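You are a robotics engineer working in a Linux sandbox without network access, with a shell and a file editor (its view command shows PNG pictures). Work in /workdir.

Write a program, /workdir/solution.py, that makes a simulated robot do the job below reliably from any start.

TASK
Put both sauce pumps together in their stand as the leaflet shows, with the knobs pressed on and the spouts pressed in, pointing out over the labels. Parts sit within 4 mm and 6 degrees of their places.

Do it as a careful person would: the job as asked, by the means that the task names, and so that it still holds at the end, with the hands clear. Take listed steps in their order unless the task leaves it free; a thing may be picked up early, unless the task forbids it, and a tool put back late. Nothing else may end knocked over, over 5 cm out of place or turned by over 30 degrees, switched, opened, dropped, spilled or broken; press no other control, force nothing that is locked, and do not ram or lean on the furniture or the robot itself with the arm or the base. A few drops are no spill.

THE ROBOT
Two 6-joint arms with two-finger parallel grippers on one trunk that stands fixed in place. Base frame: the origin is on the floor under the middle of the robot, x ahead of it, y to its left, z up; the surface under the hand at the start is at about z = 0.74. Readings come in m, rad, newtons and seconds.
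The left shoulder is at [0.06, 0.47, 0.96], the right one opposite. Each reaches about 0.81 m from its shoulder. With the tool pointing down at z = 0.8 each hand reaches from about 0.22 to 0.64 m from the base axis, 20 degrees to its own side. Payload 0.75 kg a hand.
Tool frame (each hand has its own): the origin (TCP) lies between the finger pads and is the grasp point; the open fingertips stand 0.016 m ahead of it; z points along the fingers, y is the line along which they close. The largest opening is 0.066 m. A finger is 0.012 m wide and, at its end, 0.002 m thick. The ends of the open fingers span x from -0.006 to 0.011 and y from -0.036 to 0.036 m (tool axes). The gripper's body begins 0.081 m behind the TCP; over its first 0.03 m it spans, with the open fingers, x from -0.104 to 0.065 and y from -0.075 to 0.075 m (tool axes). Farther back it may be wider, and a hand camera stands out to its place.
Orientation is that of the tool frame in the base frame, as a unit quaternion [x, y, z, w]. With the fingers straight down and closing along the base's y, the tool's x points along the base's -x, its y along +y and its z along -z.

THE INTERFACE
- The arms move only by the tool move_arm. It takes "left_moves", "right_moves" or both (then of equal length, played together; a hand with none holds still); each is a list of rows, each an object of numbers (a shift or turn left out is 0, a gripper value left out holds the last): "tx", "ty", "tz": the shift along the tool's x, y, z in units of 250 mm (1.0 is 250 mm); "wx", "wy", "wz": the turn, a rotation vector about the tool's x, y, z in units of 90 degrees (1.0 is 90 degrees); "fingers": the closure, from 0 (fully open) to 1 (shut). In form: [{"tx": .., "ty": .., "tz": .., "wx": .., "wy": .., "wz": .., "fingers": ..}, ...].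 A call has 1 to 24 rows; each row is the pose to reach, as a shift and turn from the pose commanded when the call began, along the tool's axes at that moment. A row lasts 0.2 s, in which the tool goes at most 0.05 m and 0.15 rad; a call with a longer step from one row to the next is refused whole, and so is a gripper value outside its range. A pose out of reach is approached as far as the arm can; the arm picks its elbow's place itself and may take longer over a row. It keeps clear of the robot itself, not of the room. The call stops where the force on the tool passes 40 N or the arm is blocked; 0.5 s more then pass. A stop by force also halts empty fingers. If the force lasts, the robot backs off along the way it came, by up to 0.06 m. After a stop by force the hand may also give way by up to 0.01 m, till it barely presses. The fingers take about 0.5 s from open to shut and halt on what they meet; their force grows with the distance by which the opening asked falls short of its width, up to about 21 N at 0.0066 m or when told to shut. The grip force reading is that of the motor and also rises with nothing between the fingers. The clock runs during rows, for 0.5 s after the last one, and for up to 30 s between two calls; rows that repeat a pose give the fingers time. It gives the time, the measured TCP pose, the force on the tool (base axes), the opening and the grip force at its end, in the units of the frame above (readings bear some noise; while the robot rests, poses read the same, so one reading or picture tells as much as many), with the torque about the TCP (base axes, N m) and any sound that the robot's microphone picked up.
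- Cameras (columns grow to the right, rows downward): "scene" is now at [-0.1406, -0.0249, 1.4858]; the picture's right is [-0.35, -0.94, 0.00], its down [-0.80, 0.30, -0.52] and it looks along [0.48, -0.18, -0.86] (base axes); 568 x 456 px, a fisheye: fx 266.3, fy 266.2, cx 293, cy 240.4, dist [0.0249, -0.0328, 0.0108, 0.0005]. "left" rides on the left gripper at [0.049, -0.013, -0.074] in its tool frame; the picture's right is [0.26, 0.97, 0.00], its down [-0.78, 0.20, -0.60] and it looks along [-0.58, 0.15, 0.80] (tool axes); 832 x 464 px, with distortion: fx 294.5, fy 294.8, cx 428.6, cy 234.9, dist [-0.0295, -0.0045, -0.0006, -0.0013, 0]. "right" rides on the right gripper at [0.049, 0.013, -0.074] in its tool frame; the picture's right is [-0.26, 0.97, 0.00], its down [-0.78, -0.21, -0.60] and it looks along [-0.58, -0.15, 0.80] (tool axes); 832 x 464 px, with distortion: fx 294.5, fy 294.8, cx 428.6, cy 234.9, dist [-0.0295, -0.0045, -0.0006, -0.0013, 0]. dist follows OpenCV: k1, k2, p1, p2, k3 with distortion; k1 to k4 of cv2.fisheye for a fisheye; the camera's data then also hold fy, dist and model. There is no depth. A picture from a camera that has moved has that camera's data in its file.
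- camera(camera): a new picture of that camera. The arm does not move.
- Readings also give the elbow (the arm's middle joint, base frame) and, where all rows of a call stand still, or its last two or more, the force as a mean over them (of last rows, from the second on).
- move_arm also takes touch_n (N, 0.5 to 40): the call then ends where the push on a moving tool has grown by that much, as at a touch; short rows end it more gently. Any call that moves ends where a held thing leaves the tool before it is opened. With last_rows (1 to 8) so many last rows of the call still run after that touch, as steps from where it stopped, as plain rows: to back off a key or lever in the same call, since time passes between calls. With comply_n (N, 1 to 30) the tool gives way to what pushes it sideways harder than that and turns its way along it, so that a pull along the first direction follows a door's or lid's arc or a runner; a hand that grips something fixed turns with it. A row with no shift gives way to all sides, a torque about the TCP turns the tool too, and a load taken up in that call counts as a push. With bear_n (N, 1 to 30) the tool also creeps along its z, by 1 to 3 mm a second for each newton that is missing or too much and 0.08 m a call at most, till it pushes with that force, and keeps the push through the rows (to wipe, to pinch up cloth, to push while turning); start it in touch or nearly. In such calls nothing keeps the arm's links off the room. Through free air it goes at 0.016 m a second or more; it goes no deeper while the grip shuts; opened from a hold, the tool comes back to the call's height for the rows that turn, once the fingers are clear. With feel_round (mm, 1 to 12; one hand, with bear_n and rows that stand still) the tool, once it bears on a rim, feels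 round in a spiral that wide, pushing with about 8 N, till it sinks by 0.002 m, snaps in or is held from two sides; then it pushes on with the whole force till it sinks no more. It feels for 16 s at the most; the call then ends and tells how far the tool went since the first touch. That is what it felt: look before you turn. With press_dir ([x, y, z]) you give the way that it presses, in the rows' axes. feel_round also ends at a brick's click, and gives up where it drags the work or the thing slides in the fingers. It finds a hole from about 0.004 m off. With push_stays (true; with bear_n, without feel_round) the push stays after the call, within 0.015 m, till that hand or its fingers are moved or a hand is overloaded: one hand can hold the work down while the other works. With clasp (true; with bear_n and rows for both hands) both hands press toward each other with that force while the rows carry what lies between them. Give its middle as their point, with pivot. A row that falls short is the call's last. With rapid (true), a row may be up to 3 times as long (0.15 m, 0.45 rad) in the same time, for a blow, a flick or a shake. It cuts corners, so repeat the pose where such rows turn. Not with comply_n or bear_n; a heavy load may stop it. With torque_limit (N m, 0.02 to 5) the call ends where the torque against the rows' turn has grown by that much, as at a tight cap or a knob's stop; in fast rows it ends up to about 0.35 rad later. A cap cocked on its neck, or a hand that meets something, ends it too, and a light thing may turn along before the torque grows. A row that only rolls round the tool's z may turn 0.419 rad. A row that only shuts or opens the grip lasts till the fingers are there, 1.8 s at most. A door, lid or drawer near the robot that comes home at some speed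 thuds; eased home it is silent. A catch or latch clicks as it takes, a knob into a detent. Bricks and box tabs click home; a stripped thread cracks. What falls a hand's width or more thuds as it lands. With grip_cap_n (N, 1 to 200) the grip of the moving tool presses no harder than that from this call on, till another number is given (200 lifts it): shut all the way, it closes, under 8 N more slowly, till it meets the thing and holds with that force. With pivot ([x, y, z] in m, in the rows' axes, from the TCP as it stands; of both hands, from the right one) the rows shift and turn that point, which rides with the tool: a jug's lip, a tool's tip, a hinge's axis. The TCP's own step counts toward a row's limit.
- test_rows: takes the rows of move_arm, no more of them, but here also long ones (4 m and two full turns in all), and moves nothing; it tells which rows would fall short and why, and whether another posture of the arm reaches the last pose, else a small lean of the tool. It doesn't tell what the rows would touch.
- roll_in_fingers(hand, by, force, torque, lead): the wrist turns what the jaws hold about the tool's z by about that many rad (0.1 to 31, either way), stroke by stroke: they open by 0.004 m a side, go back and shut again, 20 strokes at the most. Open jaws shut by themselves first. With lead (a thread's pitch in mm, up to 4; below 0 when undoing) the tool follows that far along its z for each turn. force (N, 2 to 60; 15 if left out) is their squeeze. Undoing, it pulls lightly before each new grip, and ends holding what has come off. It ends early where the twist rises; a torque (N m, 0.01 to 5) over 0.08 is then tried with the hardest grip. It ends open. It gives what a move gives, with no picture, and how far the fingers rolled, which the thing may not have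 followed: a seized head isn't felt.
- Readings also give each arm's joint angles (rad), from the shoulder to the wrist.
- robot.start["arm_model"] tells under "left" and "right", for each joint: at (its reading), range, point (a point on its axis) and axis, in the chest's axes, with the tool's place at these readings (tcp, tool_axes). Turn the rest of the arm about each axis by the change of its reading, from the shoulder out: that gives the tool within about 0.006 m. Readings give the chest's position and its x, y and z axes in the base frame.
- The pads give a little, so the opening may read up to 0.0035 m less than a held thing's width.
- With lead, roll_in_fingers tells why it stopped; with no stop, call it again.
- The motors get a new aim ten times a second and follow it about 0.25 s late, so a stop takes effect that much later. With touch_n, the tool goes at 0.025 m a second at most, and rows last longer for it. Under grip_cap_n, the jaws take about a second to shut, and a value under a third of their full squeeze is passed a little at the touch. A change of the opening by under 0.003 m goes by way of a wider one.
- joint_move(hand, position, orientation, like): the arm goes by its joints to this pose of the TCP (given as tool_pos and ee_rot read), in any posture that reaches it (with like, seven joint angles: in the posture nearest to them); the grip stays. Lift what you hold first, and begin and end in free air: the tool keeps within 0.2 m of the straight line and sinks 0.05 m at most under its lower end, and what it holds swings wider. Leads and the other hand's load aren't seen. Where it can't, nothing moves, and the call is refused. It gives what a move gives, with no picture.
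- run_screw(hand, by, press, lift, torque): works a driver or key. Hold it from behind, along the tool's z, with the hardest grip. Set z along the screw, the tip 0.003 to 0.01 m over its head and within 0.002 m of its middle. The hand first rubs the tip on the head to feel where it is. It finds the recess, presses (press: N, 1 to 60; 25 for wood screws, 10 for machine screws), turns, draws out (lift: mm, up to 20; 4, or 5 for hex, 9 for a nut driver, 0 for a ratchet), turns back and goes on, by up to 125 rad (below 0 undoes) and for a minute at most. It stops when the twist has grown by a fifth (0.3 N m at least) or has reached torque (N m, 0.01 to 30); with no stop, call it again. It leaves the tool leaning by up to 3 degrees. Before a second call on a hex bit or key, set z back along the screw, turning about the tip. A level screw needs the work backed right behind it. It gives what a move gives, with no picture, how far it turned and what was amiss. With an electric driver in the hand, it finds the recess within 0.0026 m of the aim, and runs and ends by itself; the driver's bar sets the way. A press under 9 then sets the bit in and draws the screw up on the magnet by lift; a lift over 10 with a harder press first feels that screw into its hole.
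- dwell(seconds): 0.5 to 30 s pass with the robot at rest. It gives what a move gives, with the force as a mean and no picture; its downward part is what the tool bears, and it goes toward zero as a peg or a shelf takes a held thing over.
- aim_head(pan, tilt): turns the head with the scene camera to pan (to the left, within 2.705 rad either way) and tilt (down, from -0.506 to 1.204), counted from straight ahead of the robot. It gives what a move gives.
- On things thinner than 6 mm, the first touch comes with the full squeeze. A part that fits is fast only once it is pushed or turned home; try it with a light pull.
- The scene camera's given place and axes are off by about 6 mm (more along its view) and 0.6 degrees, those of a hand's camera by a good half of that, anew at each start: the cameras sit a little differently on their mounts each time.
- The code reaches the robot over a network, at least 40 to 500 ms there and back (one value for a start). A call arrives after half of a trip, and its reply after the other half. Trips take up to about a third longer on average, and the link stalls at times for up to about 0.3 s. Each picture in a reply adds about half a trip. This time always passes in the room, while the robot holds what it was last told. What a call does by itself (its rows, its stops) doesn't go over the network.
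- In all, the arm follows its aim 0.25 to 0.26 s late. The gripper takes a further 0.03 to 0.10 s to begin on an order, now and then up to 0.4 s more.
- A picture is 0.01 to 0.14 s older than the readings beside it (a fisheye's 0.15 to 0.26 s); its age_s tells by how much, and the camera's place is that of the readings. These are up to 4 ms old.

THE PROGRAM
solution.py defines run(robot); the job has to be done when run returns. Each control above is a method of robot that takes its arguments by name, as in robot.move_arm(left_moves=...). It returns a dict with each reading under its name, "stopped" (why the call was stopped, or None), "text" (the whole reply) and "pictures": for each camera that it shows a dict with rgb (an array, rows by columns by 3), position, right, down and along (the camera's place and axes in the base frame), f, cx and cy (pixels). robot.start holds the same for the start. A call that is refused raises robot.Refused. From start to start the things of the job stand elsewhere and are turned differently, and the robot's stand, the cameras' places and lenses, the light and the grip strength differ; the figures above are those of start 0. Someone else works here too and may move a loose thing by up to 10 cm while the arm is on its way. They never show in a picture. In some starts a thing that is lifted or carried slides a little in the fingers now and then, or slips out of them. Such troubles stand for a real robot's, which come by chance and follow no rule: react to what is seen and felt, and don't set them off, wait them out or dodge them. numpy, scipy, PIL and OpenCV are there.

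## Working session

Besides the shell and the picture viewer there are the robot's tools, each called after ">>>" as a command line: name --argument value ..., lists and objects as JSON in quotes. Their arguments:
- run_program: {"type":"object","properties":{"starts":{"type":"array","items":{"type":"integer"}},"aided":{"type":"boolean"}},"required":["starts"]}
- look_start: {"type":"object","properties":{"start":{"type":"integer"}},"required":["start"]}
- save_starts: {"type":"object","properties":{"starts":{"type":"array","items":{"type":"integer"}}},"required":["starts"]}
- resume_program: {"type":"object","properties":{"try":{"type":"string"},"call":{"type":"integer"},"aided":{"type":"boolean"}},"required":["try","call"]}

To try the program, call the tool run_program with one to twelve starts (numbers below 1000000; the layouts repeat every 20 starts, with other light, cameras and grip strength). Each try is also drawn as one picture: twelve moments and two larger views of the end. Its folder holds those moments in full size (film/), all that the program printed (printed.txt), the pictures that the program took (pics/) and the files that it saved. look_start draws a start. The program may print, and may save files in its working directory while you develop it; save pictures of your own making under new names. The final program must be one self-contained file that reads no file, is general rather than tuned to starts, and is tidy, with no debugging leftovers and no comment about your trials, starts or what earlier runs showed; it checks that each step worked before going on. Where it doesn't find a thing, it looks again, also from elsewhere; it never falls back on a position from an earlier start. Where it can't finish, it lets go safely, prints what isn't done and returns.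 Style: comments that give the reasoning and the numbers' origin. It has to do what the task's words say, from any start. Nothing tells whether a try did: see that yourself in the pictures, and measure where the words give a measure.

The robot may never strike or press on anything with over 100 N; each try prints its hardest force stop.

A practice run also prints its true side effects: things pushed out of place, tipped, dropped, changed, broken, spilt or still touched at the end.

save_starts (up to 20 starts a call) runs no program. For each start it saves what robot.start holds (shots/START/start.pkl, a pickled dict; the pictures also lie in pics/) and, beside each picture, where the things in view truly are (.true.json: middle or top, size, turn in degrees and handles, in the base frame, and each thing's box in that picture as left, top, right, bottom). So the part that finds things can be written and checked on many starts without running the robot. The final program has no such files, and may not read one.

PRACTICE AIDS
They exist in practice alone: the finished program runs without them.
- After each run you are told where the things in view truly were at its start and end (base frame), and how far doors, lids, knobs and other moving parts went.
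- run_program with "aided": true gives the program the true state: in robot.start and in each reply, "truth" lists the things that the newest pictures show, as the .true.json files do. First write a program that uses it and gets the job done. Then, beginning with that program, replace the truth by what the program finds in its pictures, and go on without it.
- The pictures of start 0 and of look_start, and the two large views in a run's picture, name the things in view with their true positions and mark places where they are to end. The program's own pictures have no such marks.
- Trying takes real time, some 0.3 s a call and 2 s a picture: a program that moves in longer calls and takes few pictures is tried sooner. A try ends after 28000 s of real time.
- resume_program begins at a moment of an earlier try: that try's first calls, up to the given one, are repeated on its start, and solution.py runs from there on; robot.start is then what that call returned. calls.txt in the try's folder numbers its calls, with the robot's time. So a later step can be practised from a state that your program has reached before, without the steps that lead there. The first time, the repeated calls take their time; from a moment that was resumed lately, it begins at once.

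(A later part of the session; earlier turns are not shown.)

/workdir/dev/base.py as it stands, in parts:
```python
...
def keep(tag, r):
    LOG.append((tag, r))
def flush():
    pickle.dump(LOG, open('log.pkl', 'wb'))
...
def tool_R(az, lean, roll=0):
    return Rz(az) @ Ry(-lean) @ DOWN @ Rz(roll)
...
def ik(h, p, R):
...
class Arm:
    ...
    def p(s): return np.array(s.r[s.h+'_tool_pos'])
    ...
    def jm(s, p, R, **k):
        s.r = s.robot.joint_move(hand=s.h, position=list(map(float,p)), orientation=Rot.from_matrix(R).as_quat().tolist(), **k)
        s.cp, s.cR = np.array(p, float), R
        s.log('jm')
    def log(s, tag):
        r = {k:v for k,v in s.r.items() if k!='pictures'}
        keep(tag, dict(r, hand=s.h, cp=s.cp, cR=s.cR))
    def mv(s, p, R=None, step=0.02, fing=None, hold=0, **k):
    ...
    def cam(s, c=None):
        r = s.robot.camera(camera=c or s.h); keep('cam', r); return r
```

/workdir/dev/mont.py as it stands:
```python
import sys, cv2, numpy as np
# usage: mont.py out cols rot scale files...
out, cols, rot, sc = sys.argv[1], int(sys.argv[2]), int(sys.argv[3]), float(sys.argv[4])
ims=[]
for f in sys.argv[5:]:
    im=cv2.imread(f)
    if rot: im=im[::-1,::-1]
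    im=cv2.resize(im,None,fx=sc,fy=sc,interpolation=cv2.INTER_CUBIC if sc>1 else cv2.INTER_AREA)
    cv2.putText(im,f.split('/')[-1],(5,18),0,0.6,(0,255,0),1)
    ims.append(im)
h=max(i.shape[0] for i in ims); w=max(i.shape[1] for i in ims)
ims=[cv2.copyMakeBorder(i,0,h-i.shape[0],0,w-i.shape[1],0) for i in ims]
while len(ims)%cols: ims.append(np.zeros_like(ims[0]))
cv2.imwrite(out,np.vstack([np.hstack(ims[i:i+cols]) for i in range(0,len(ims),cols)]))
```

View /workdir/m1.png

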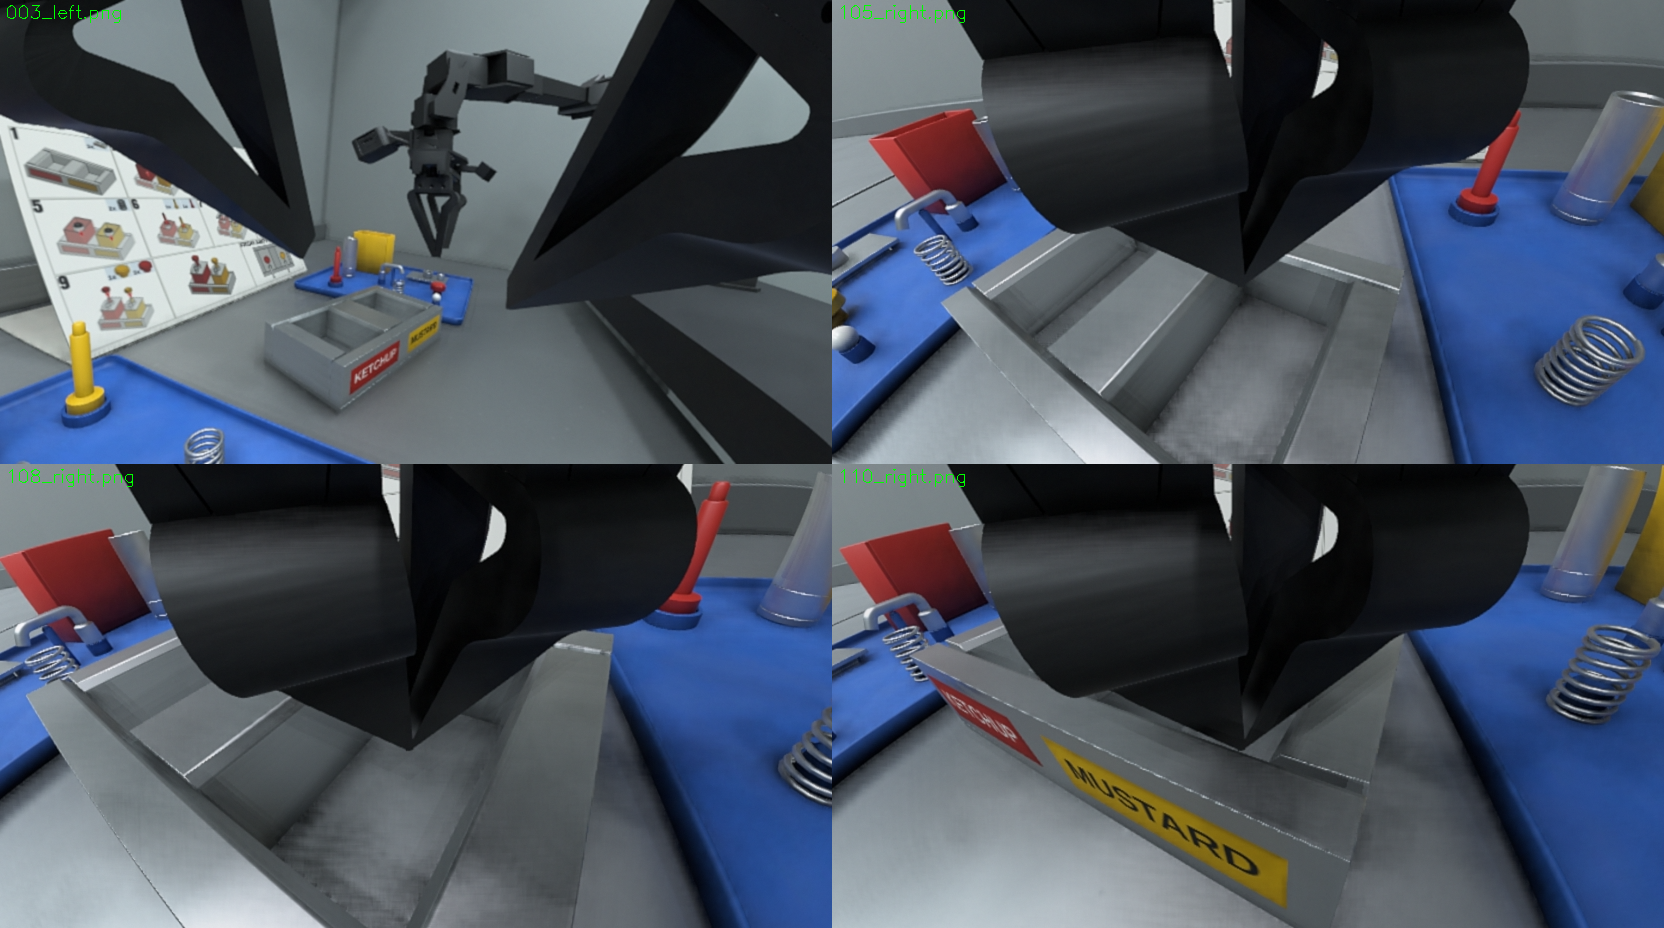

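```bash
cd /workdir; cat > /tmp/t.py <<'EOF'
exec(open('/workdir/dev/base.py').read())
L=pickle.load(open('/workdir/runs/005_start0/log.pkl','rb'))
C=[];Q=[];Q2=[];T=[]
m=L[0][1]['arm_model']['right']
for tag,r in L:
    if tag in('mv','jm') and r['hand']=='right':
        T.append(r['t']);C.append(ik('right',r['cp'],r['cR'])[0]); Q.append(np.delete(r['right_joint angles'],2)); Q2.append(ik('right',r['right_tool_pos'],Rot.from_quat(r['right_ee_rot']).as_matrix())[0])
C=np.array(C);Q=np.array(Q);Q2=np.array(Q2)
np.set_printoptions(precision=1)
for i in range(2,len(C)):
    if i<20 or i>34: print(T[i],'dcmd',(C[i]-C[i-1])*1000,'dq',(Q[i]-Q[i-1])*1000,'err',(Q[i]-C[i])*1000)
print((Q2-Q).mean(0)*1000,(Q2-Q).std(0)*1000)
EOF
python3 /tmp/t.py; grep -n "dict_keys" runs/005_start0/printed.txt | cut -c300-900
```

```text
6.5 dcmd [ -59.6 -310.5  618.  -126.7 -731.9 -507.6] dq [ -55. -285.  602. -125. -729. -500.] err [ 4.2 37.3 -3.3 -0.3  5.9  6.2]
7.4 dcmd [-2.9  4.6 -7.8  2.2  2.8 -4.5] dq [-4. -1.  4.  0. -4. -6.] err [ 3.1 31.7  8.5 -2.4 -1.   4.6]
8.3 dcmd [-2.8  4.7 -7.9  2.1  2.9 -4.4] dq [-2.  0.  0.  1.  0. -4.] err [ 3.9 27.  16.4 -3.6 -3.8  5. ]
9.1 dcmd [-2.8  4.7 -8.   2.1  2.9 -4.4] dq [-3.  0. -5.  2.  0. -5.] err [ 3.7 22.3 19.4 -3.7 -6.8  4.4]
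10.0 dcmd [-2.8  4.7 -8.   2.1  3.  -4.3] dq [-4.  0. -9.  2.  4. -5.] err [ 2.5 17.6 18.4 -3.8 -5.7  3.8]
10.8 dcmd [ -5.5   9.6 -16.2   4.2   6.1  -8.6] dq [ -7.   0. -16.   3.   5.  -9.] err [ 1.1  8.  18.7 -5.  -6.8  3.4]
11.7 dcmd [ -5.5   9.7 -16.5   4.1   6.2  -8.4] dq [ -5.   7. -14.   6.   5.  -9.] err [ 1.5  5.3 21.2 -3.  -8.   2.8]
12.6 dcmd [ 2.7 -4.9  8.3 -2.  -3.1  4.2] dq [ 0.  0. -1.  0.  0.  0.] err [-1.2 10.2 11.9 -1.  -4.9 -1.4]
13.4 dcmd [ 2.7 -4.8  8.2 -2.  -3.1  4.2] dq [2. 0. 0. 0. 2. 5.] err [-1.9 15.   3.7  1.   0.2 -0.6]
14.3 dcmd [ 2.8 -4.8  8.2 -2.1 -3.   4.3] dq [ 2.  0.  7. -2. -2.  4.] err [-2.7 19.8  2.5  1.1  1.3 -0.9]
15.2 dcmd [ 2.8 -4.8  8.1 -2.1 -3.   4.3] dq [ 1.  0.  8. -2. -5.  3.] err [-4.5 24.6  2.4  1.2 -0.7 -2.2]
16.1 dcmd [ 5.6 -9.4 16.  -4.2 -5.9  8.7] dq [ 9.  0. 12. -3. -3.  9.] err [-1.1 34.  -1.6  2.4  2.2 -2. ]
17.0 dcmd [ 5.7 -9.3 15.7 -4.3 -5.7  8.9] dq [ 4. -6. 18. -6. -7.  9.] err [-2.8 37.3  0.7  0.7  0.9 -1.8]
17.8 dcmd [ 5.8 -9.2 15.5 -4.4 -5.6  9. ] dq [ 7. -8. 12. -3. -4. 10.] err [-1.6 38.5 -2.8  2.1  2.4 -0.9]
18.7 dcmd [ 5.8 -9.1 15.3 -4.5 -5.4  9.2] dq [  5. -11.  19.  -5.  -7.   9.] err [-2.4 36.6  1.   1.6  0.8 -1. ]
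19.6 dcmd [ -5.8   9.1 -15.3   4.5   5.4  -9.2] dq [-2. -2.  0.  0.  0. -5.] err [ 1.4 25.5 16.2 -2.9 -4.6  3.1]
20.4 dcmd [ -5.8   9.2 -15.5   4.4   5.6  -9. ] dq [ -3.   0. -12.   3.   2.  -7.] err [ 4.2 16.3 19.7 -4.3 -8.1  5.2]
21.3 dcmd [ 3.2  4.1 -7.  -1.5  3.2  3.8] dq [ 0.  0. -7.  0.  5. -2.] err [ 1.  12.2 19.7 -2.7 -6.3 -0.7]
35.2 dcmd [ 0.  -2.7 -2.8  0.8  5.4 -1. ] dq [ 0.  0. -5.  0.  4.  0.] err [-1.8 21.  15.5 -0.  -6.5  1.2]
36.1 dcmd [ 0.  -2.6 -2.8  0.7  5.4 -1. ] dq [0. 0. 0. 0. 3. 0.] err [-1.8 23.6 18.3 -0.8 -8.9  2.2]
37.0 dcmd [ 0.  -2.6 -2.8  0.7  5.4 -1. ] dq [ 0.  0. -3.  0.  7.  0.] err [-1.8 26.3 18.1 -1.5 -7.3  3.2]
37.8 dcmd [ 0.  -2.6 -2.9  0.7  5.4 -1. ] dq [ 0.  0. -4.  0.  5.  0.] err [-1.8 28.8 17.  -2.2 -7.8  4.2]
38.7 dcmd [ 0.  -5.1 -5.9  1.4 10.9 -2. ] dq [ 0.  0. -3.  0. 11. -2.] err [-1.8 33.9 19.9 -3.6 -7.7  4.1]
39.6 dcmd [ 0.  -4.9 -6.1  1.4 11.  -1.9] dq [ 2. -2. -9.  0. 10. -2.] err [ 0.2 36.8 17.1 -5.  -8.7  4. ]
40.5 dcmd [ 0.   2.5  3.1 -0.7 -5.5  1. ] dq [ 0. -1.  0.  0.  0.  0.] err [ 0.2 33.4 14.  -4.3 -3.2  3.1]
41.4 dcmd [ 0.   2.5  3.  -0.7 -5.5  1. ] dq [ 0.  0.  0.  0. -1.  0.] err [ 0.2 30.9 10.9 -3.6  1.3  2.1]
42.2 dcmd [ 0.   2.5  3.  -0.7 -5.5  1. ] dq [ 0.  0.  0.  0. -4.  0.] err [ 0.2 28.4  8.  -2.9  2.8  1.2]
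43.1 dcmd [ 0.   2.5  2.9 -0.7 -5.5  1. ] dq [ 0.  0.  0.  0. -7.  0.] err [ 0.2 25.8  5.  -2.2  1.2  0.2]
44.0 dcmd [  0.    5.2   5.7  -1.5 -10.9   2. ] dq [ 0.  0.  0.  0. -9.  0.] err [ 0.2 20.6 -0.7 -0.8  3.1 -1.8]
44.8 dcmd [  0.    5.3   5.6  -1.5 -10.8   2. ] dq [ -2.  -2.   9.   0. -12.   2.] err [-1.8 13.3  2.7  0.7  1.9 -1.8]
45.7 dcmd [  0.    5.5   5.4  -1.5 -10.7   2.1] dq [  0.   2.   5.  -1. -12.   3.] err [-1.8  9.9  2.3  1.3  0.6 -0.9]
46.6 dcmd [  0.    5.6   5.2  -1.6 -10.7   2.1] dq [  0.   3.   3.  -2. -10.   2.] err [-1.8  7.3  0.2  0.9  1.3 -1. ]
47.5 dcmd [ 0.  -5.6 -5.2  1.6 10.7 -2.1] dq [0. 0. 0. 0. 1. 0.] err [-1.8 12.9  5.3 -0.7 -8.4  1.1]
48.4 dcmd [ 0.  -5.5 -5.4  1.5 10.7 -2.1] dq [ 2.  0.  0.  0. 13.  0.] err [ 0.2 18.3 10.7 -2.3 -6.1  3.2]
49.4 dcmd [ -4.3 -21.4   7.4  -4.   -6.5 -18.2] dq [ -2.  -2.   0.   0.   5. -23.] err [ 2.5 37.7  3.3  1.7  5.4 -1.7]
50.5 dcmd [  19.3  120.5 -140.2  -67.    60.2   54.1] dq [  14.   88. -122.  -66.   45.   54.] err [-2.8  5.2 21.5  2.7 -9.8 -1.8]
51.7 dcmd [  49.8 -149.5  288.8  -50.7 -137.5  125. ] dq [  54. -119.  264.  -55. -119.  130.] err [ 1.4 35.6 -3.3 -1.5  8.7  3.2]
53.0 dcmd [ -60.1   73.9 -172.3  151.7   18.6 -177.4] dq [ -61.   47. -154.  151.   11. -180.] err [ 0.5  8.7 15.  -2.2  1.1  0.6]
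53.8 dcmd [ -7.8  31.5 -37.7 -75.   75.4  21.7] dq [ -5.  30. -36. -70.  70.  24.] err [ 3.3  7.2 16.7  2.8 -4.3  3. ]
54.9 dcmd [  8.8 -97.1 134.2  74.8 -58.  -22.9] dq [  5. -65. 111.  68. -44. -24.] err [-0.5 39.3 -6.5 -4.   9.7  1.9]
55.8 dcmd [-11.2 -35.3  29.6  19.7 -68.1 -67.3] dq [ -7. -38.  35.  17. -75. -63.] err [ 3.7 36.5 -1.1 -6.7  2.8  6.2]
56.8 dcmd [ -27.2  170.4 -299.1   57.7  256.1  -87.6] dq [ -28.  141. -281.   58.  250.  -89.] err [ 2.9  7.2 17.  -6.4 -3.3  4.7]
57.7 dcmd [  35.3   25.   -39.6 -122.    -0.   133. ] dq [  32.   25.  -42. -101.    7.  117.] err [ -0.4   7.1  14.6  14.6   3.7 -11.3]
58.9 dcmd [  45.7 -178.5  323.6  -68.4 -214.9  174.4] dq [  43. -149.  302.  -74. -206.  178.] err [-3.1 36.6 -7.   8.9 12.6 -7.7]
60.0 dcmd [ -63.5  -12.7  -74.7   87.4  149.8 -151.3] dq [ -59.  -17.  -47.   70.  127. -136.] err [  1.3  32.3  20.7  -8.4 -10.2   7.6]
61.3 dcmd [  32.4  195.1 -275.1  -52.5  118.    -6.6] dq [  30.  171. -281.  -42.  129.  -12.] err [-1.1  8.2 14.8  2.1  0.7  2.2]
62.3 dcmd [ -37.8 -132.6  174.6   22.2  -93.3  -44.8] dq [-35. -98. 148.  16. -82. -44.] err [  1.7  42.7 -11.8  -4.1  12.1   3. ]
63.6 dcmd [ 83.8  81.8 -51.  -59.6 -15.6 206.3] dq [ 80.  47. -29. -45. -22. 190.] err [ -2.1   7.9  10.2  10.6   5.7 -13.3]
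64.6 dcmd [ -39.7 -134.6  222.   130.6 -173.3 -198.8] dq [ -35. -104.  204.  106. -172. -171.] err [  2.7  38.5  -7.9 -14.1   7.   14.5]
65.7 dcmd [  18.   123.1 -176.4  -57.2  142.6   58.8] dq [  12.   87. -143.  -38.  123.   39.] err [ -3.4   2.4  25.5   5.2 -12.7  -5.3]
66.8 dcmd [-54.5 -21.8  81.3   5.6 -39.9 -54.5] dq [-52.   2.  56.  -2. -23. -44.] err [-0.9 26.2  0.2 -2.4  4.2  5.2]
67.8 dcmd [  8.3 -88.5  41.3 -48.2  11.4  43.4] dq [  9. -79.  38. -46.   9.  38.] err [-0.2 35.7 -3.1 -0.2  1.8 -0.3]
69.1 dcmd [ 63.1  -1.9  84.3  12.2 -91.7  98.4] dq [ 63.  -3.  84.  13. -88.  96.] err [-0.3 34.5 -3.4  0.6  5.5 -2.7]
70.3 dcmd [-117.2   29.4 -163.   167.7  131.3 -256.4] dq [-116.    0. -140.  159.  123. -246.] err [ 0.9  5.2 19.6 -8.1 -2.8  7.7]
71.4 dcmd [  84.3   97.   -94.7 -198.9   42.3  244.7] dq [  82.   97.  -97. -180.   43.  231.] err [-1.4  5.2 17.3 10.8 -2.1 -6. ]
72.5 dcmd [  33.8 -100.7  218.6  -49.  -150.6   45.7] dq [  34.  -70.  197.  -53. -139.   45.] err [-1.2 35.9 -4.3  6.8  9.5 -6.7]
73.6 dcmd [ -69.7   86.3 -189.3  250.4  101.  -237.8] dq [ -67.   56. -166.  238.   87. -230.] err [ 1.5  5.7 19.  -5.6 -4.4  1.1]
74.8 dcmd [  81.3 -108.1  168.3 -132.3  -65.3  182.7] dq [  79.  -76.  145. -121.  -52.  176.] err [-0.9 37.8 -4.3  5.7  8.9 -5.6]
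76.1 dcmd [ -85.1   80.3   -1.4  -10.9 -109.2 -104.8] dq [ -84.   50.    7.  -19. -110.  -98.] err [ 0.3  7.5  4.1 -2.3  8.1  1.3]
77.0 dcmd [ 38.7 -10.9 -51.2 -56.9 115.  166. ] dq [ 37.   2. -37. -49.  99. 159.] err [-1.4 20.4 18.3  5.6 -7.9 -5.8]
77.8 dcmd [ -9.3  50.7 -83.5  -3.1  91.9 -78.2] dq [ -5.  35. -82.  -5.  93. -66.] err [ 2.8  4.7 19.8  3.7 -6.8  6.4]
79.1 dcmd [   0.7 -126.1   66.2   43.7  -13.1   37.5] dq [  0. -94.  44.  37.   0.  28.] err [ 2.1 36.8 -2.4 -3.   6.3 -3.1]
80.2 dcmd [ -40.3  138.7 -200.    99.6   69.9 -167.1] dq [ -41.  106. -173.   94.   54. -158.] err [ 1.4  4.2 24.6 -8.5 -9.6  6. ]
81.4 dcmd [  16.9  -67.9  293.5 -139.3 -328.4  150.2] dq [  16.  -35.  267. -129. -314.  147.] err [ 0.5 37.  -1.9  1.8  4.9  2.8]
82.5 dcmd [  7.3 -16.3 -84.6  72.  182.  -68.3] dq [  7. -19. -63.  63. 169. -61.] err [ 0.2 34.3 19.7 -7.3 -8.1 10.2]
91.9 dcmd [ -25.5  224.2 -240.9   45.5   98.8  -57. ] dq [ -24.  194. -235.   50.   96.  -66.] err [  1.7   4.2  25.6  -2.8 -10.9   1.1]
94.0 dcmd [   0.    89.    34.   -10.9 -122.6   15.2] dq [  -2.   94.    8.   -3. -107.    7.] err [-0.3  9.2 -0.5  5.1  4.7 -7.1]
97.5 dcmd [ 121.6 -104.5  205.4  -80.4  -86.6  185.6] dq [ 52. -72. 154. -70. -75. 146.] err [-70.   41.7 -51.9  15.5  16.3 -46.7]
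98.6 dcmd [0. 0. 0. 0. 0. 0.] dq [ 0.  0. -2.  0.  0.  0.] err [-70.   41.7 -53.9  15.5  16.3 -46.7]
100.3 dcmd [ -15.1 -114.   -95.3   42.7  205.   -66.8] dq [-12. -85. -84.  37. 196. -57.] err [-66.9  70.7 -42.5   9.8   7.3 -36.9]
[ 0.1 -2.3  2.1 -0.3 -0.4  0.9] [0.8 0.8 1.2 1.4 1.5 1.7]
, 'right_joint angles', 'right_elbow', "right joints allow a turn about the tool's z of", 'chest position', 'chest axes', 'head pan, tilt', 'truth', 'pictures']) dict_keys([]) t: 4.8
```

```bash
cd /workdir && cat > dev/e3.py <<'EOF'
def run(robot):
    keep('start', robot.start)
    t0=time.time()
    A = {h: Arm(robot,h) for h in ('left','right')}
    def shot(h, p, az, lean, up=0.92):
        a=A[h]; R=tool_R(az,lean)
        if ik(h,p,R) is None: print('out',p); return
        if a.cp[2]<up and up: a.mv([a.cp[0],a.cp[1],up],step=0.04)
        try:
            if up: a.mv([p[0],p[1],max(up,p[2])],R,step=0.045)
            a.mv(p,R,step=0.03,hold=2)
        except robot.Refused as e: print(e); return
        a.cam()
    A['right'].jm([0.45,-0.25,0.95],tool_R(0,0))
    # jar inside, barrel inside
    shot('right',[0.62,-0.39,0.88],0,0)
    shot('right',[0.665,-0.39,0.885],0,5)
    shot('right',[0.665,-0.40,0.885],-10,12)
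    shot('right',[0.68,-0.325,0.875],10,18)
    shot('right',[0.675,-0.325,0.86],0,35)
    shot('right',[0.665,-0.25,0.85],15,25)
    shot('right',[0.66,-0.25,0.83],25,40)
    shot('right',[0.63,-0.22,0.81],-25,40)
    # spout
    shot('right',[0.58,-0.30,0.815],-80,20)
    shot('right',[0.585,-0.29,0.80],-90,35)
    shot('right',[0.58,-0.318,0.82],0,0)
    # lid
    shot('right',[0.53,-0.40,0.80],0,0)
    shot('right',[0.49,-0.41,0.79],0,25)
    shot('right',[0.50,-0.43,0.80],80,25)
    shot('right',[0.47,-0.43,0.785],70,40)
    # knob, ball, spring
    shot('right',[0.45,-0.318,0.785],0,35)
    shot('right',[0.45,-0.25,0.79],0,25)
    shot('right',[0.525,-0.25,0.80],20,25)
    # stand
    shot('right',[0.50,-0.11,0.85],20,0)
    shot('right',[0.53,-0.10,0.85],30,15)
    shot('right',[0.50,-0.15,0.84],74,20)
    shot('right',[0.47,-0.09,0.83],-16,15)
    shot('right',[0.46,-0.15,0.81],40,35)
    shot('right',[0.42,-0.15,0.93],30,0)
    shot('right',[0.48,-0.30,0.98],0,0)
    A['right'].mv(A['right'].cp,fing=0.5,hold=3);A['right'].cam()
    A['right'].mv(A['right'].cp,fing=1,hold=3);A['right'].cam()
    A['left'].jm([0.45,0.25,0.95],tool_R(0,0))
    shot('left',[0.48,0.23,0.98],0,0)
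    shot('left',[0.52,0.22,0.86],-20,10)
    shot('left',[0.64,0.28,0.88],-10,10)
    shot('left',[0.66,0.2,0.87],-25,30)
    shot('left',[0.45,0.05,0.9],-40,10)
    shot('left',[0.52,0.0,0.85],-40,30)
    shot('left',[0.48,0.05,0.83],-100,25)
    print(time.time()-t0)
    flush()
EOF
cat dev/base.py dev/e3.py > solution.py
```

```text
(no output)
```

>>> run_program --starts '[0]' --aided true

```text
start 0: the program ran to its end; ended at 159 s after 130 calls; force stops 0; side effects: none; picture: runs/006_start0/film.png
truly, at the start (base frame, m): pump stand middle [0.525, -0.061, 0.765], turned -106.0 degrees; red jar middle [0.66, 0.3, 0.791], turned -90.0 degrees; pump barrel middle [0.685, 0.225, 0.788], turned -90.0 degrees; valve ball middle [0.465, 0.15, 0.762], turned -90.0 degrees; pump spring middle [0.54, 0.15, 0.762], turned -90.0 degrees; red piston middle [0.675, -0.25, 0.784], turned -90.0 degrees; pump lid middle [0.515, 0.3, 0.756], turned -90.0 degrees; yellow jar middle [0.66, -0.4, 0.791], turned -90.0 degrees; pump barrel middle [0.685, -0.325, 0.788], turned -90.0 degrees; valve ball middle [0.465, -0.25, 0.762], turned -90.0 degrees; pump spring middle [0.54, -0.25, 0.762], turned -90.0 degrees; yellow piston middle [0.675, 0.15, 0.784], turned -90.0 degrees; pump lid middle [0.515, -0.4, 0.756], turned -90.0 degrees; pump spout middle [0.579, 0.218, 0.77], turned -90.0 degrees; red knob middle [0.475, -0.318, 0.756], turned -90.0 degrees; pump spout middle [0.579, -0.318, 0.77], turned -90.0 degrees
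truly, at the end (base frame, m): pump stand middle [0.615, -0.04, 0.765], turned -107.0 degrees; red jar middle [0.66, 0.3, 0.791], turned -90.0 degrees; pump barrel middle [0.685, 0.225, 0.788], turned -90.0 degrees; valve ball middle [0.465, 0.15, 0.762], turned -90.0 degrees; pump spring middle [0.54, 0.15, 0.762], turned -90.0 degrees; red piston middle [0.675, -0.25, 0.784], turned -90.0 degrees; pump lid middle [0.515, 0.3, 0.756], turned -90.0 degrees; yellow jar middle [0.66, -0.399, 0.791], turned -89.0 degrees; pump barrel middle [0.685, -0.325, 0.788], turned -90.0 degrees; valve ball middle [0.465, -0.25, 0.762], turned -90.0 degrees; pump spring middle [0.54, -0.25, 0.762], turned -90.0 degrees; yellow piston middle [0.675, 0.15, 0.784], turned -90.0 degrees; pump lid middle [0.515, -0.4, 0.756], turned -90.0 degrees; pump spout middle [0.579, 0.218, 0.77], turned -90.0 degrees; red knob middle [0.475, -0.318, 0.756], turned -90.0 degrees; pump spout middle [0.579, -0.318, 0.77], turned -90.0 degrees
216.8235182762146
```

```bash
cd /workdir; P=runs/006_start0/pics; python3 dev/mont.py m1.png 2 1 1 $(ls $P/*_right.png | sed -n 2,9p);  python3 dev/mont.py m2.png 2 1 1 $(ls $P/*_right.png | sed -n 10,17p); python3 dev/mont.py m3.png 2 1 1 $(ls $P/*_right.png | sed -n 18,25p)
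```

```text
(no output)
```

View /workdir/m1.png

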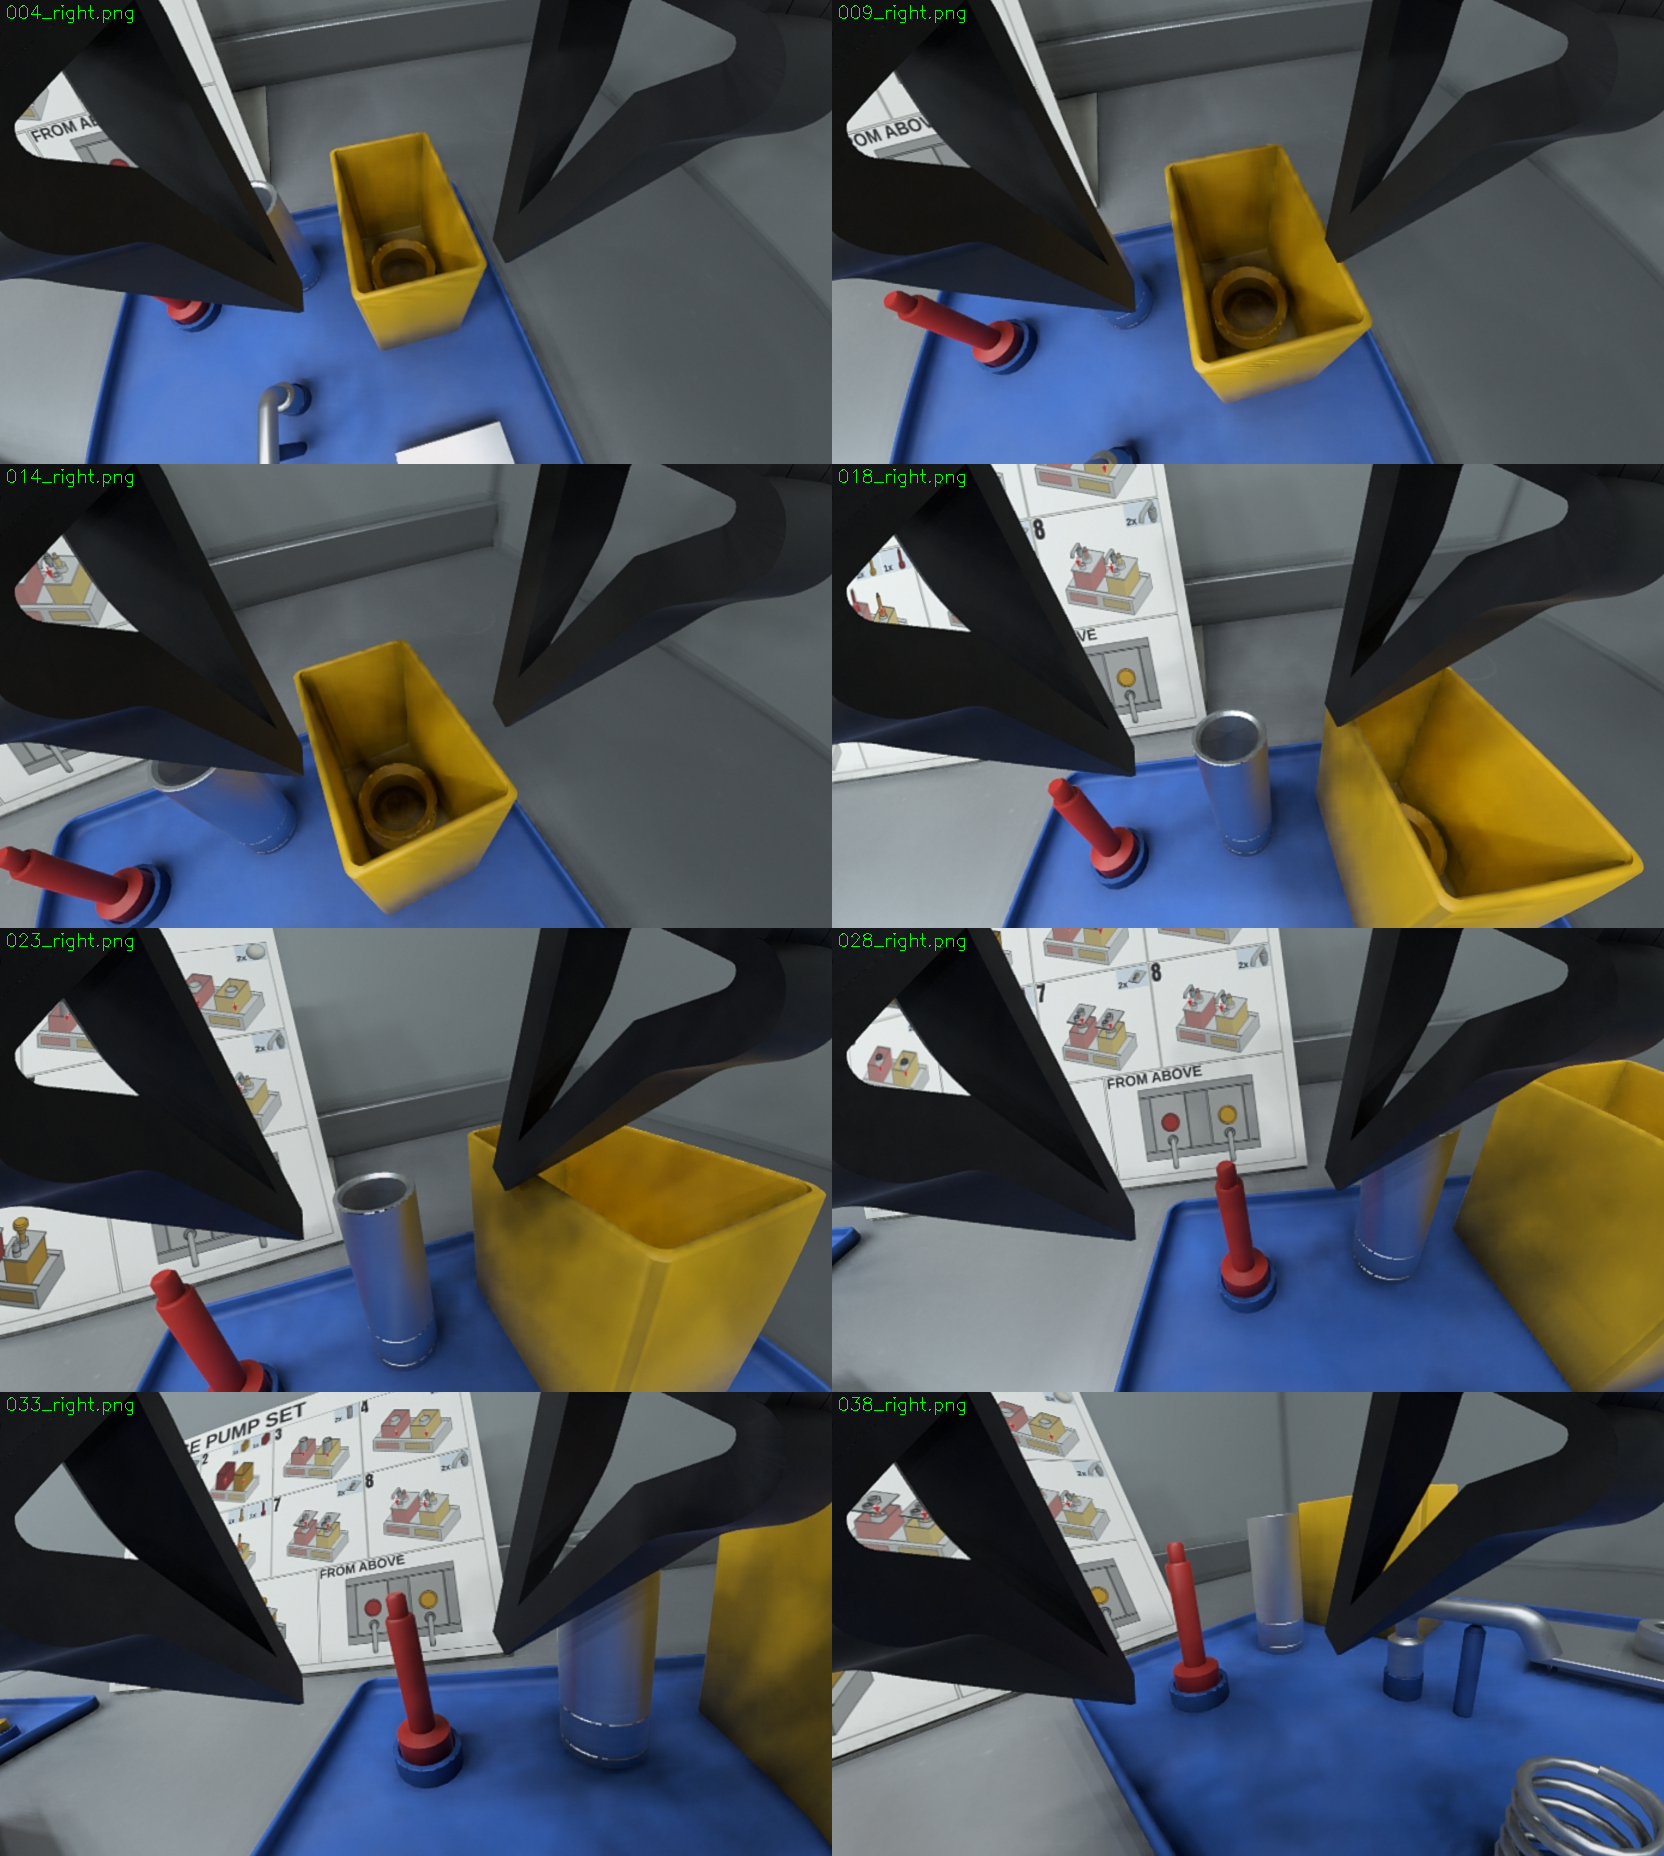

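View /workdir/m2.png

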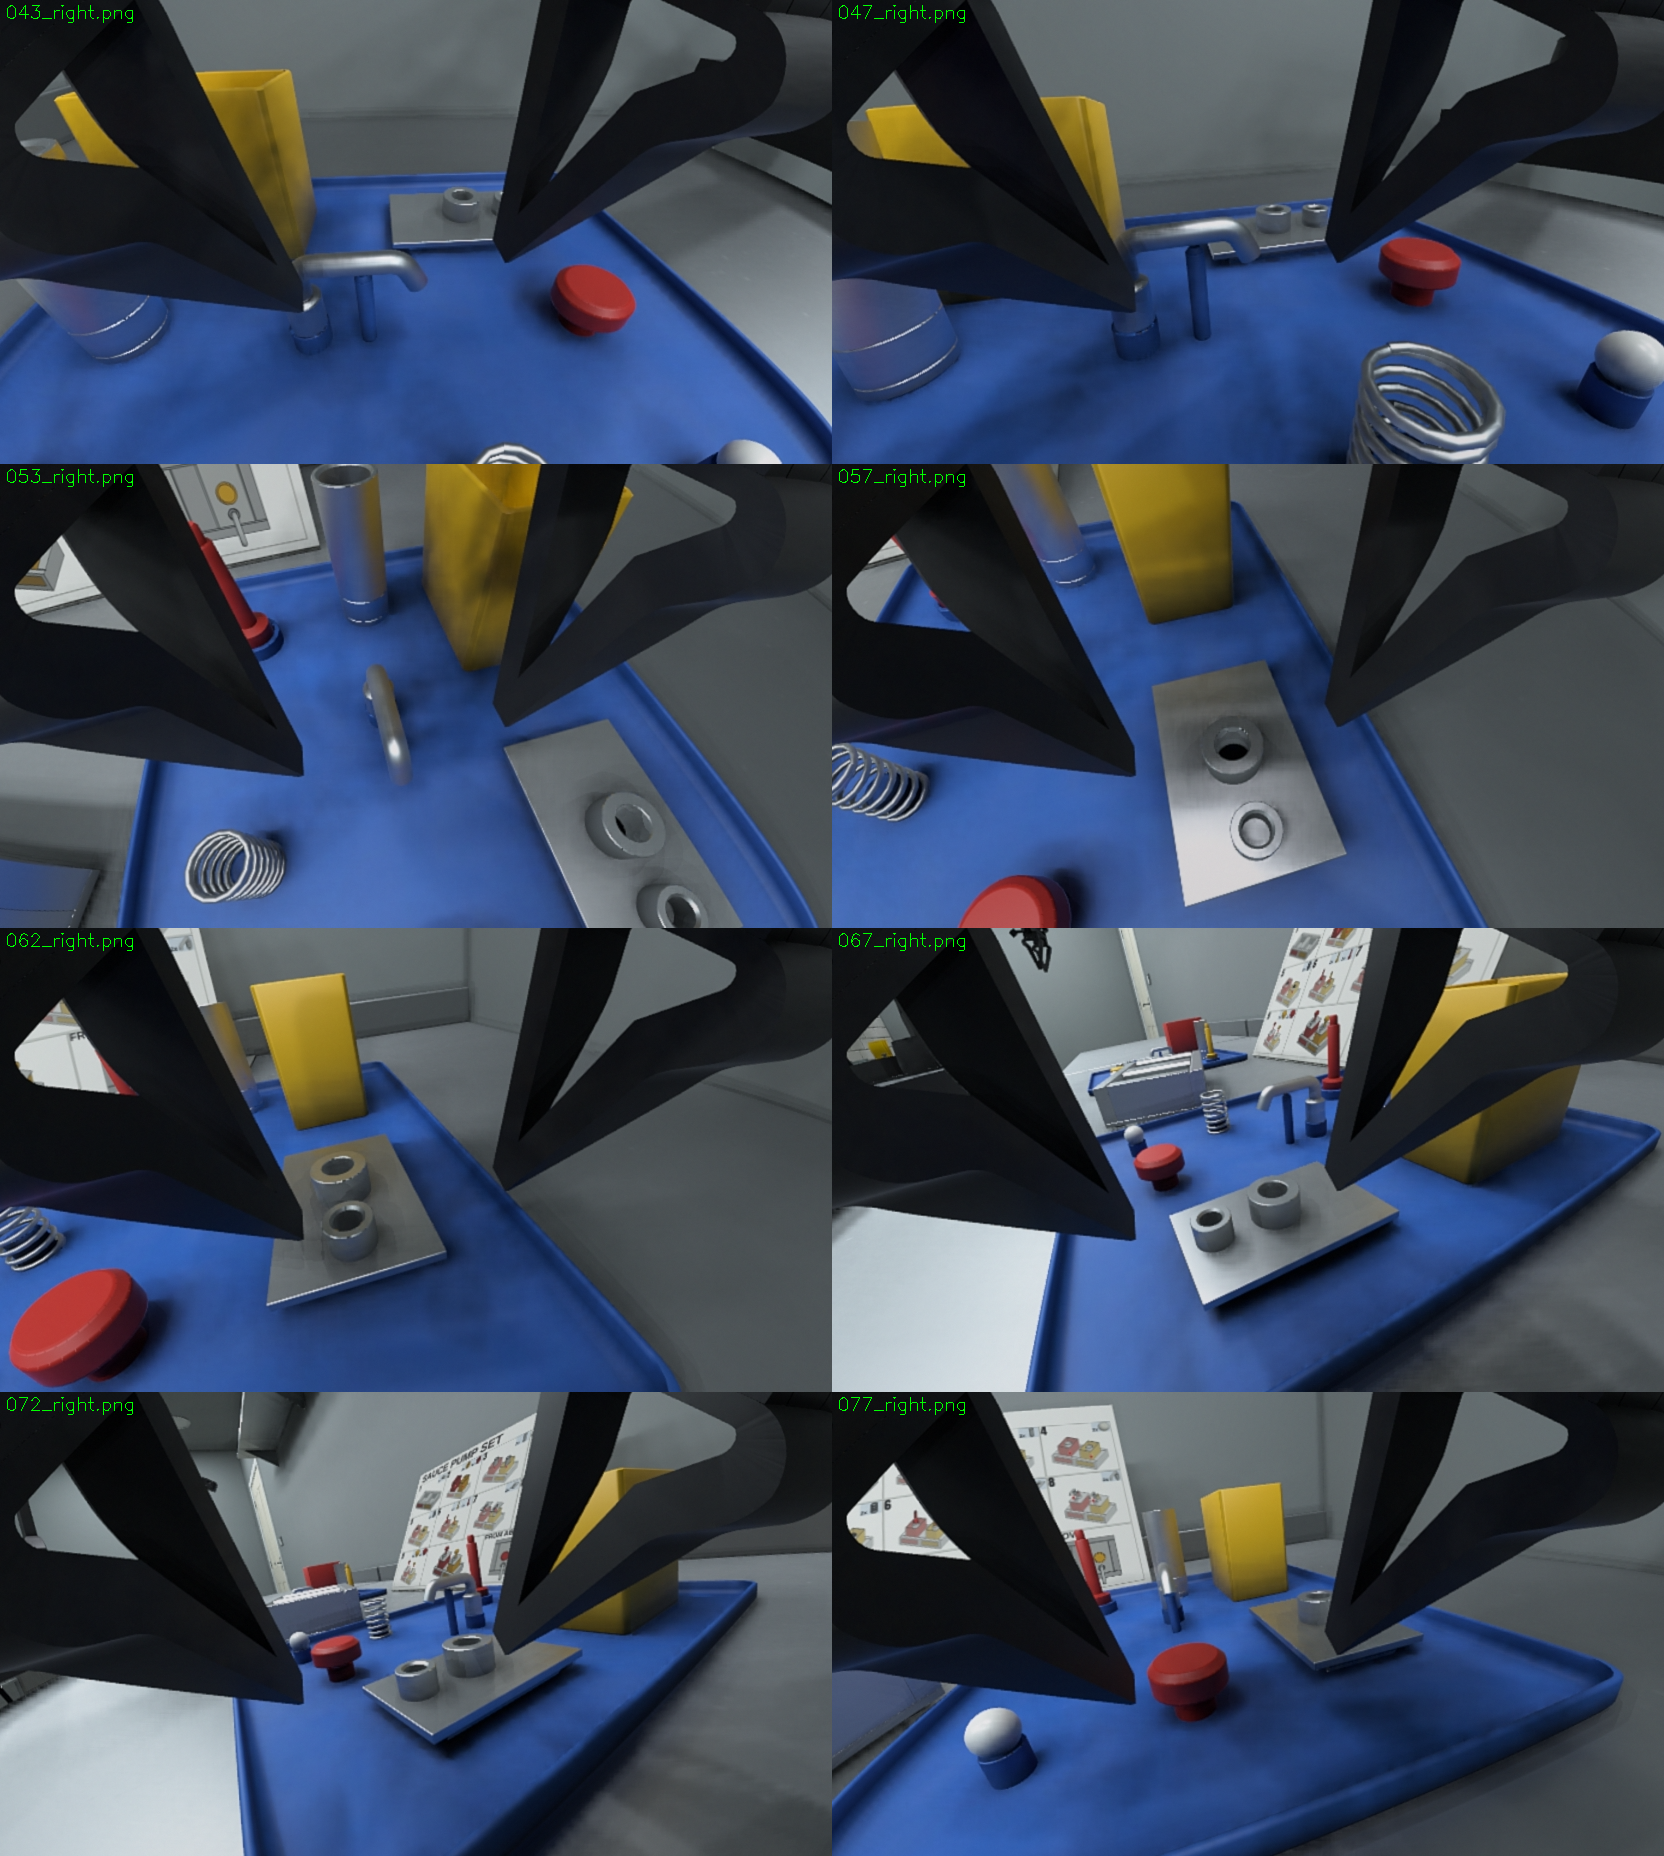

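```bash
cd /workdir; cat > /tmp/t.py <<'EOF'
exec(open('/workdir/dev/base.py').read())
L=pickle.load(open('/workdir/runs/006_start0/log.pkl','rb'))
last=None
for tag,r in L:
    s=[(t['centre'],t['yaw']) for t in r.get('truth',[]) if t['name']=='pump stand']
    if s and s!=last or tag=='cam': print(tag,r['t'],s,r['right_tool_pos'],r['left_tool_pos'],r['stopped'])
    if s: last=s
EOF
python3 /tmp/t.py
```

```text
start 0.0 [([0.525, -0.061, 0.765], -106.0)] [0.3619, -0.2083, 1.0503] [0.3649, 0.6672, 1.0559] NoneTraceback (most recent call last):
  File "/tmp/t.py", line 6, in <module>
    if s and s!=last or tag=='cam': print(tag,r['t'],s,r['right_tool_pos'],r['left_tool_pos'],r['stopped'])
                                              ~^^^^^
KeyError: 't'
```

```bash
cd /workdir; cat > /tmp/t.py <<'EOF'
exec(open('/workdir/dev/base.py').read())
L=pickle.load(open('/workdir/runs/006_start0/log.pkl','rb'))
last=None
for tag,r in L:
    s=[(t['centre'],t['yaw']) for t in r.get('truth',[]) if t['name']=='pump stand']
    if tag=='cam': kk=r
    if tag!='cam': rr=r
    if s and s!=last or tag=='cam' and rr['t']>90: print(tag,rr['t'],s,rr['right_tool_pos'],rr['right_ft_force'],rr['left_tool_pos'],rr['stopped'])
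    if s: last=s
print(kk.keys(),kk['text'])
EOF
python3 /tmp/t.py
```

```text
start 0.0 [([0.525, -0.061, 0.765], -106.0)] [0.3619, -0.2083, 1.0503] [-0.3, 0.3, 0.3] [0.3649, 0.6672, 1.0559] None
mv 94.6 [([0.584, -0.048, 0.765], -106.0)] [0.4856, -0.1118, 0.849] [1.4, 1.0, 1.4] [0.3653, 0.6669, 1.0561] None
cam 94.6 [([0.606, -0.043, 0.765], -107.0)] [0.4856, -0.1118, 0.849] [1.4, 1.0, 1.4] [0.3653, 0.6669, 1.0561] None
mv 95.9 [([0.615, -0.04, 0.765], -107.0)] [0.4844, -0.1118, 0.9007] [-0.2, -1.4, -1.9] [0.3653, 0.6669, 1.0561] None
cam 98.8 [([0.615, -0.04, 0.765], -107.0)] [0.5146, -0.1016, 0.8482] [0.1, 0.8, 1.7] [0.3653, 0.667, 1.0561] None
cam 103.9 [([0.615, -0.04, 0.765], -107.0)] [0.4855, -0.1515, 0.84] [0.5, 0.9, 1.5] [0.3652, 0.667, 1.0561] None
cam 110.7 [([0.615, -0.04, 0.765], -107.0)] [0.455, -0.0927, 0.8304] [0.4, 0.9, 1.1] [0.3652, 0.667, 1.0561] None
cam 116.8 [([0.615, -0.04, 0.765], -107.0)] [0.4451, -0.1517, 0.812] [1.6, 0.9, 1.9] [0.3652, 0.6671, 1.0561] None
cam 121.4 [([0.615, -0.04, 0.765], -107.0)] [0.4063, -0.1537, 0.9282] [-3.1, -3.2, -1.1] [0.3652, 0.6671, 1.0561] None
cam 124.6 [([0.615, -0.04, 0.765], -107.0)] [0.4662, -0.3019, 0.9666] [0.4, -0.7, -2.5] [0.3652, 0.6671, 1.0561] None
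cam 126.5 [([0.615, -0.04, 0.765], -107.0)] [0.4665, -0.3024, 0.9675] [2.1, 1.6, -0.8] [0.3652, 0.6671, 1.0561] None
cam 128.4 [([0.615, -0.04, 0.765], -107.0)] [0.4662, -0.3018, 0.9681] [2.7, 1.4, -0.5] [0.3652, 0.6671, 1.0561] None
cam 133.2 [([0.615, -0.04, 0.765], -107.0)] [0.4666, -0.3017, 0.969] [2.5, 1.8, -0.5] [0.4773, 0.2333, 0.9723] None
cam 136.5 [([0.615, -0.04, 0.765], -107.0)] [0.4667, -0.3016, 0.9698] [1.9, 0.4, -1.3] [0.5181, 0.2198, 0.8566] None
cam 140.6 [([0.615, -0.04, 0.765], -107.0)] [0.4668, -0.3018, 0.9704] [2.4, 0.8, -0.5] [0.6364, 0.2815, 0.8622] None
cam 145.0 [([0.615, -0.04, 0.765], -107.0)] [0.467, -0.302, 0.971] [2.0, 0.6, -0.4] [0.6573, 0.2007, 0.8642] None
cam 149.4 [([0.615, -0.04, 0.765], -107.0)] [0.4671, -0.3019, 0.9716] [1.9, 0.7, 0.0] [0.4481, 0.0511, 0.8935] None
cam 153.4 [([0.615, -0.04, 0.765], -107.0)] [0.4669, -0.3018, 0.972] [1.6, -0.8, 0.2] [0.5177, 0.0017, 0.8428] None
cam 159.2 [([0.615, -0.04, 0.765], -107.0)] [0.467, -0.3018, 0.9725] [1.0, 0.9, 0.0] [0.4771, 0.0511, 0.8251] None
dict_keys(['stopped', 'text', 'taken', 'truth', 'pictures']) taken
```

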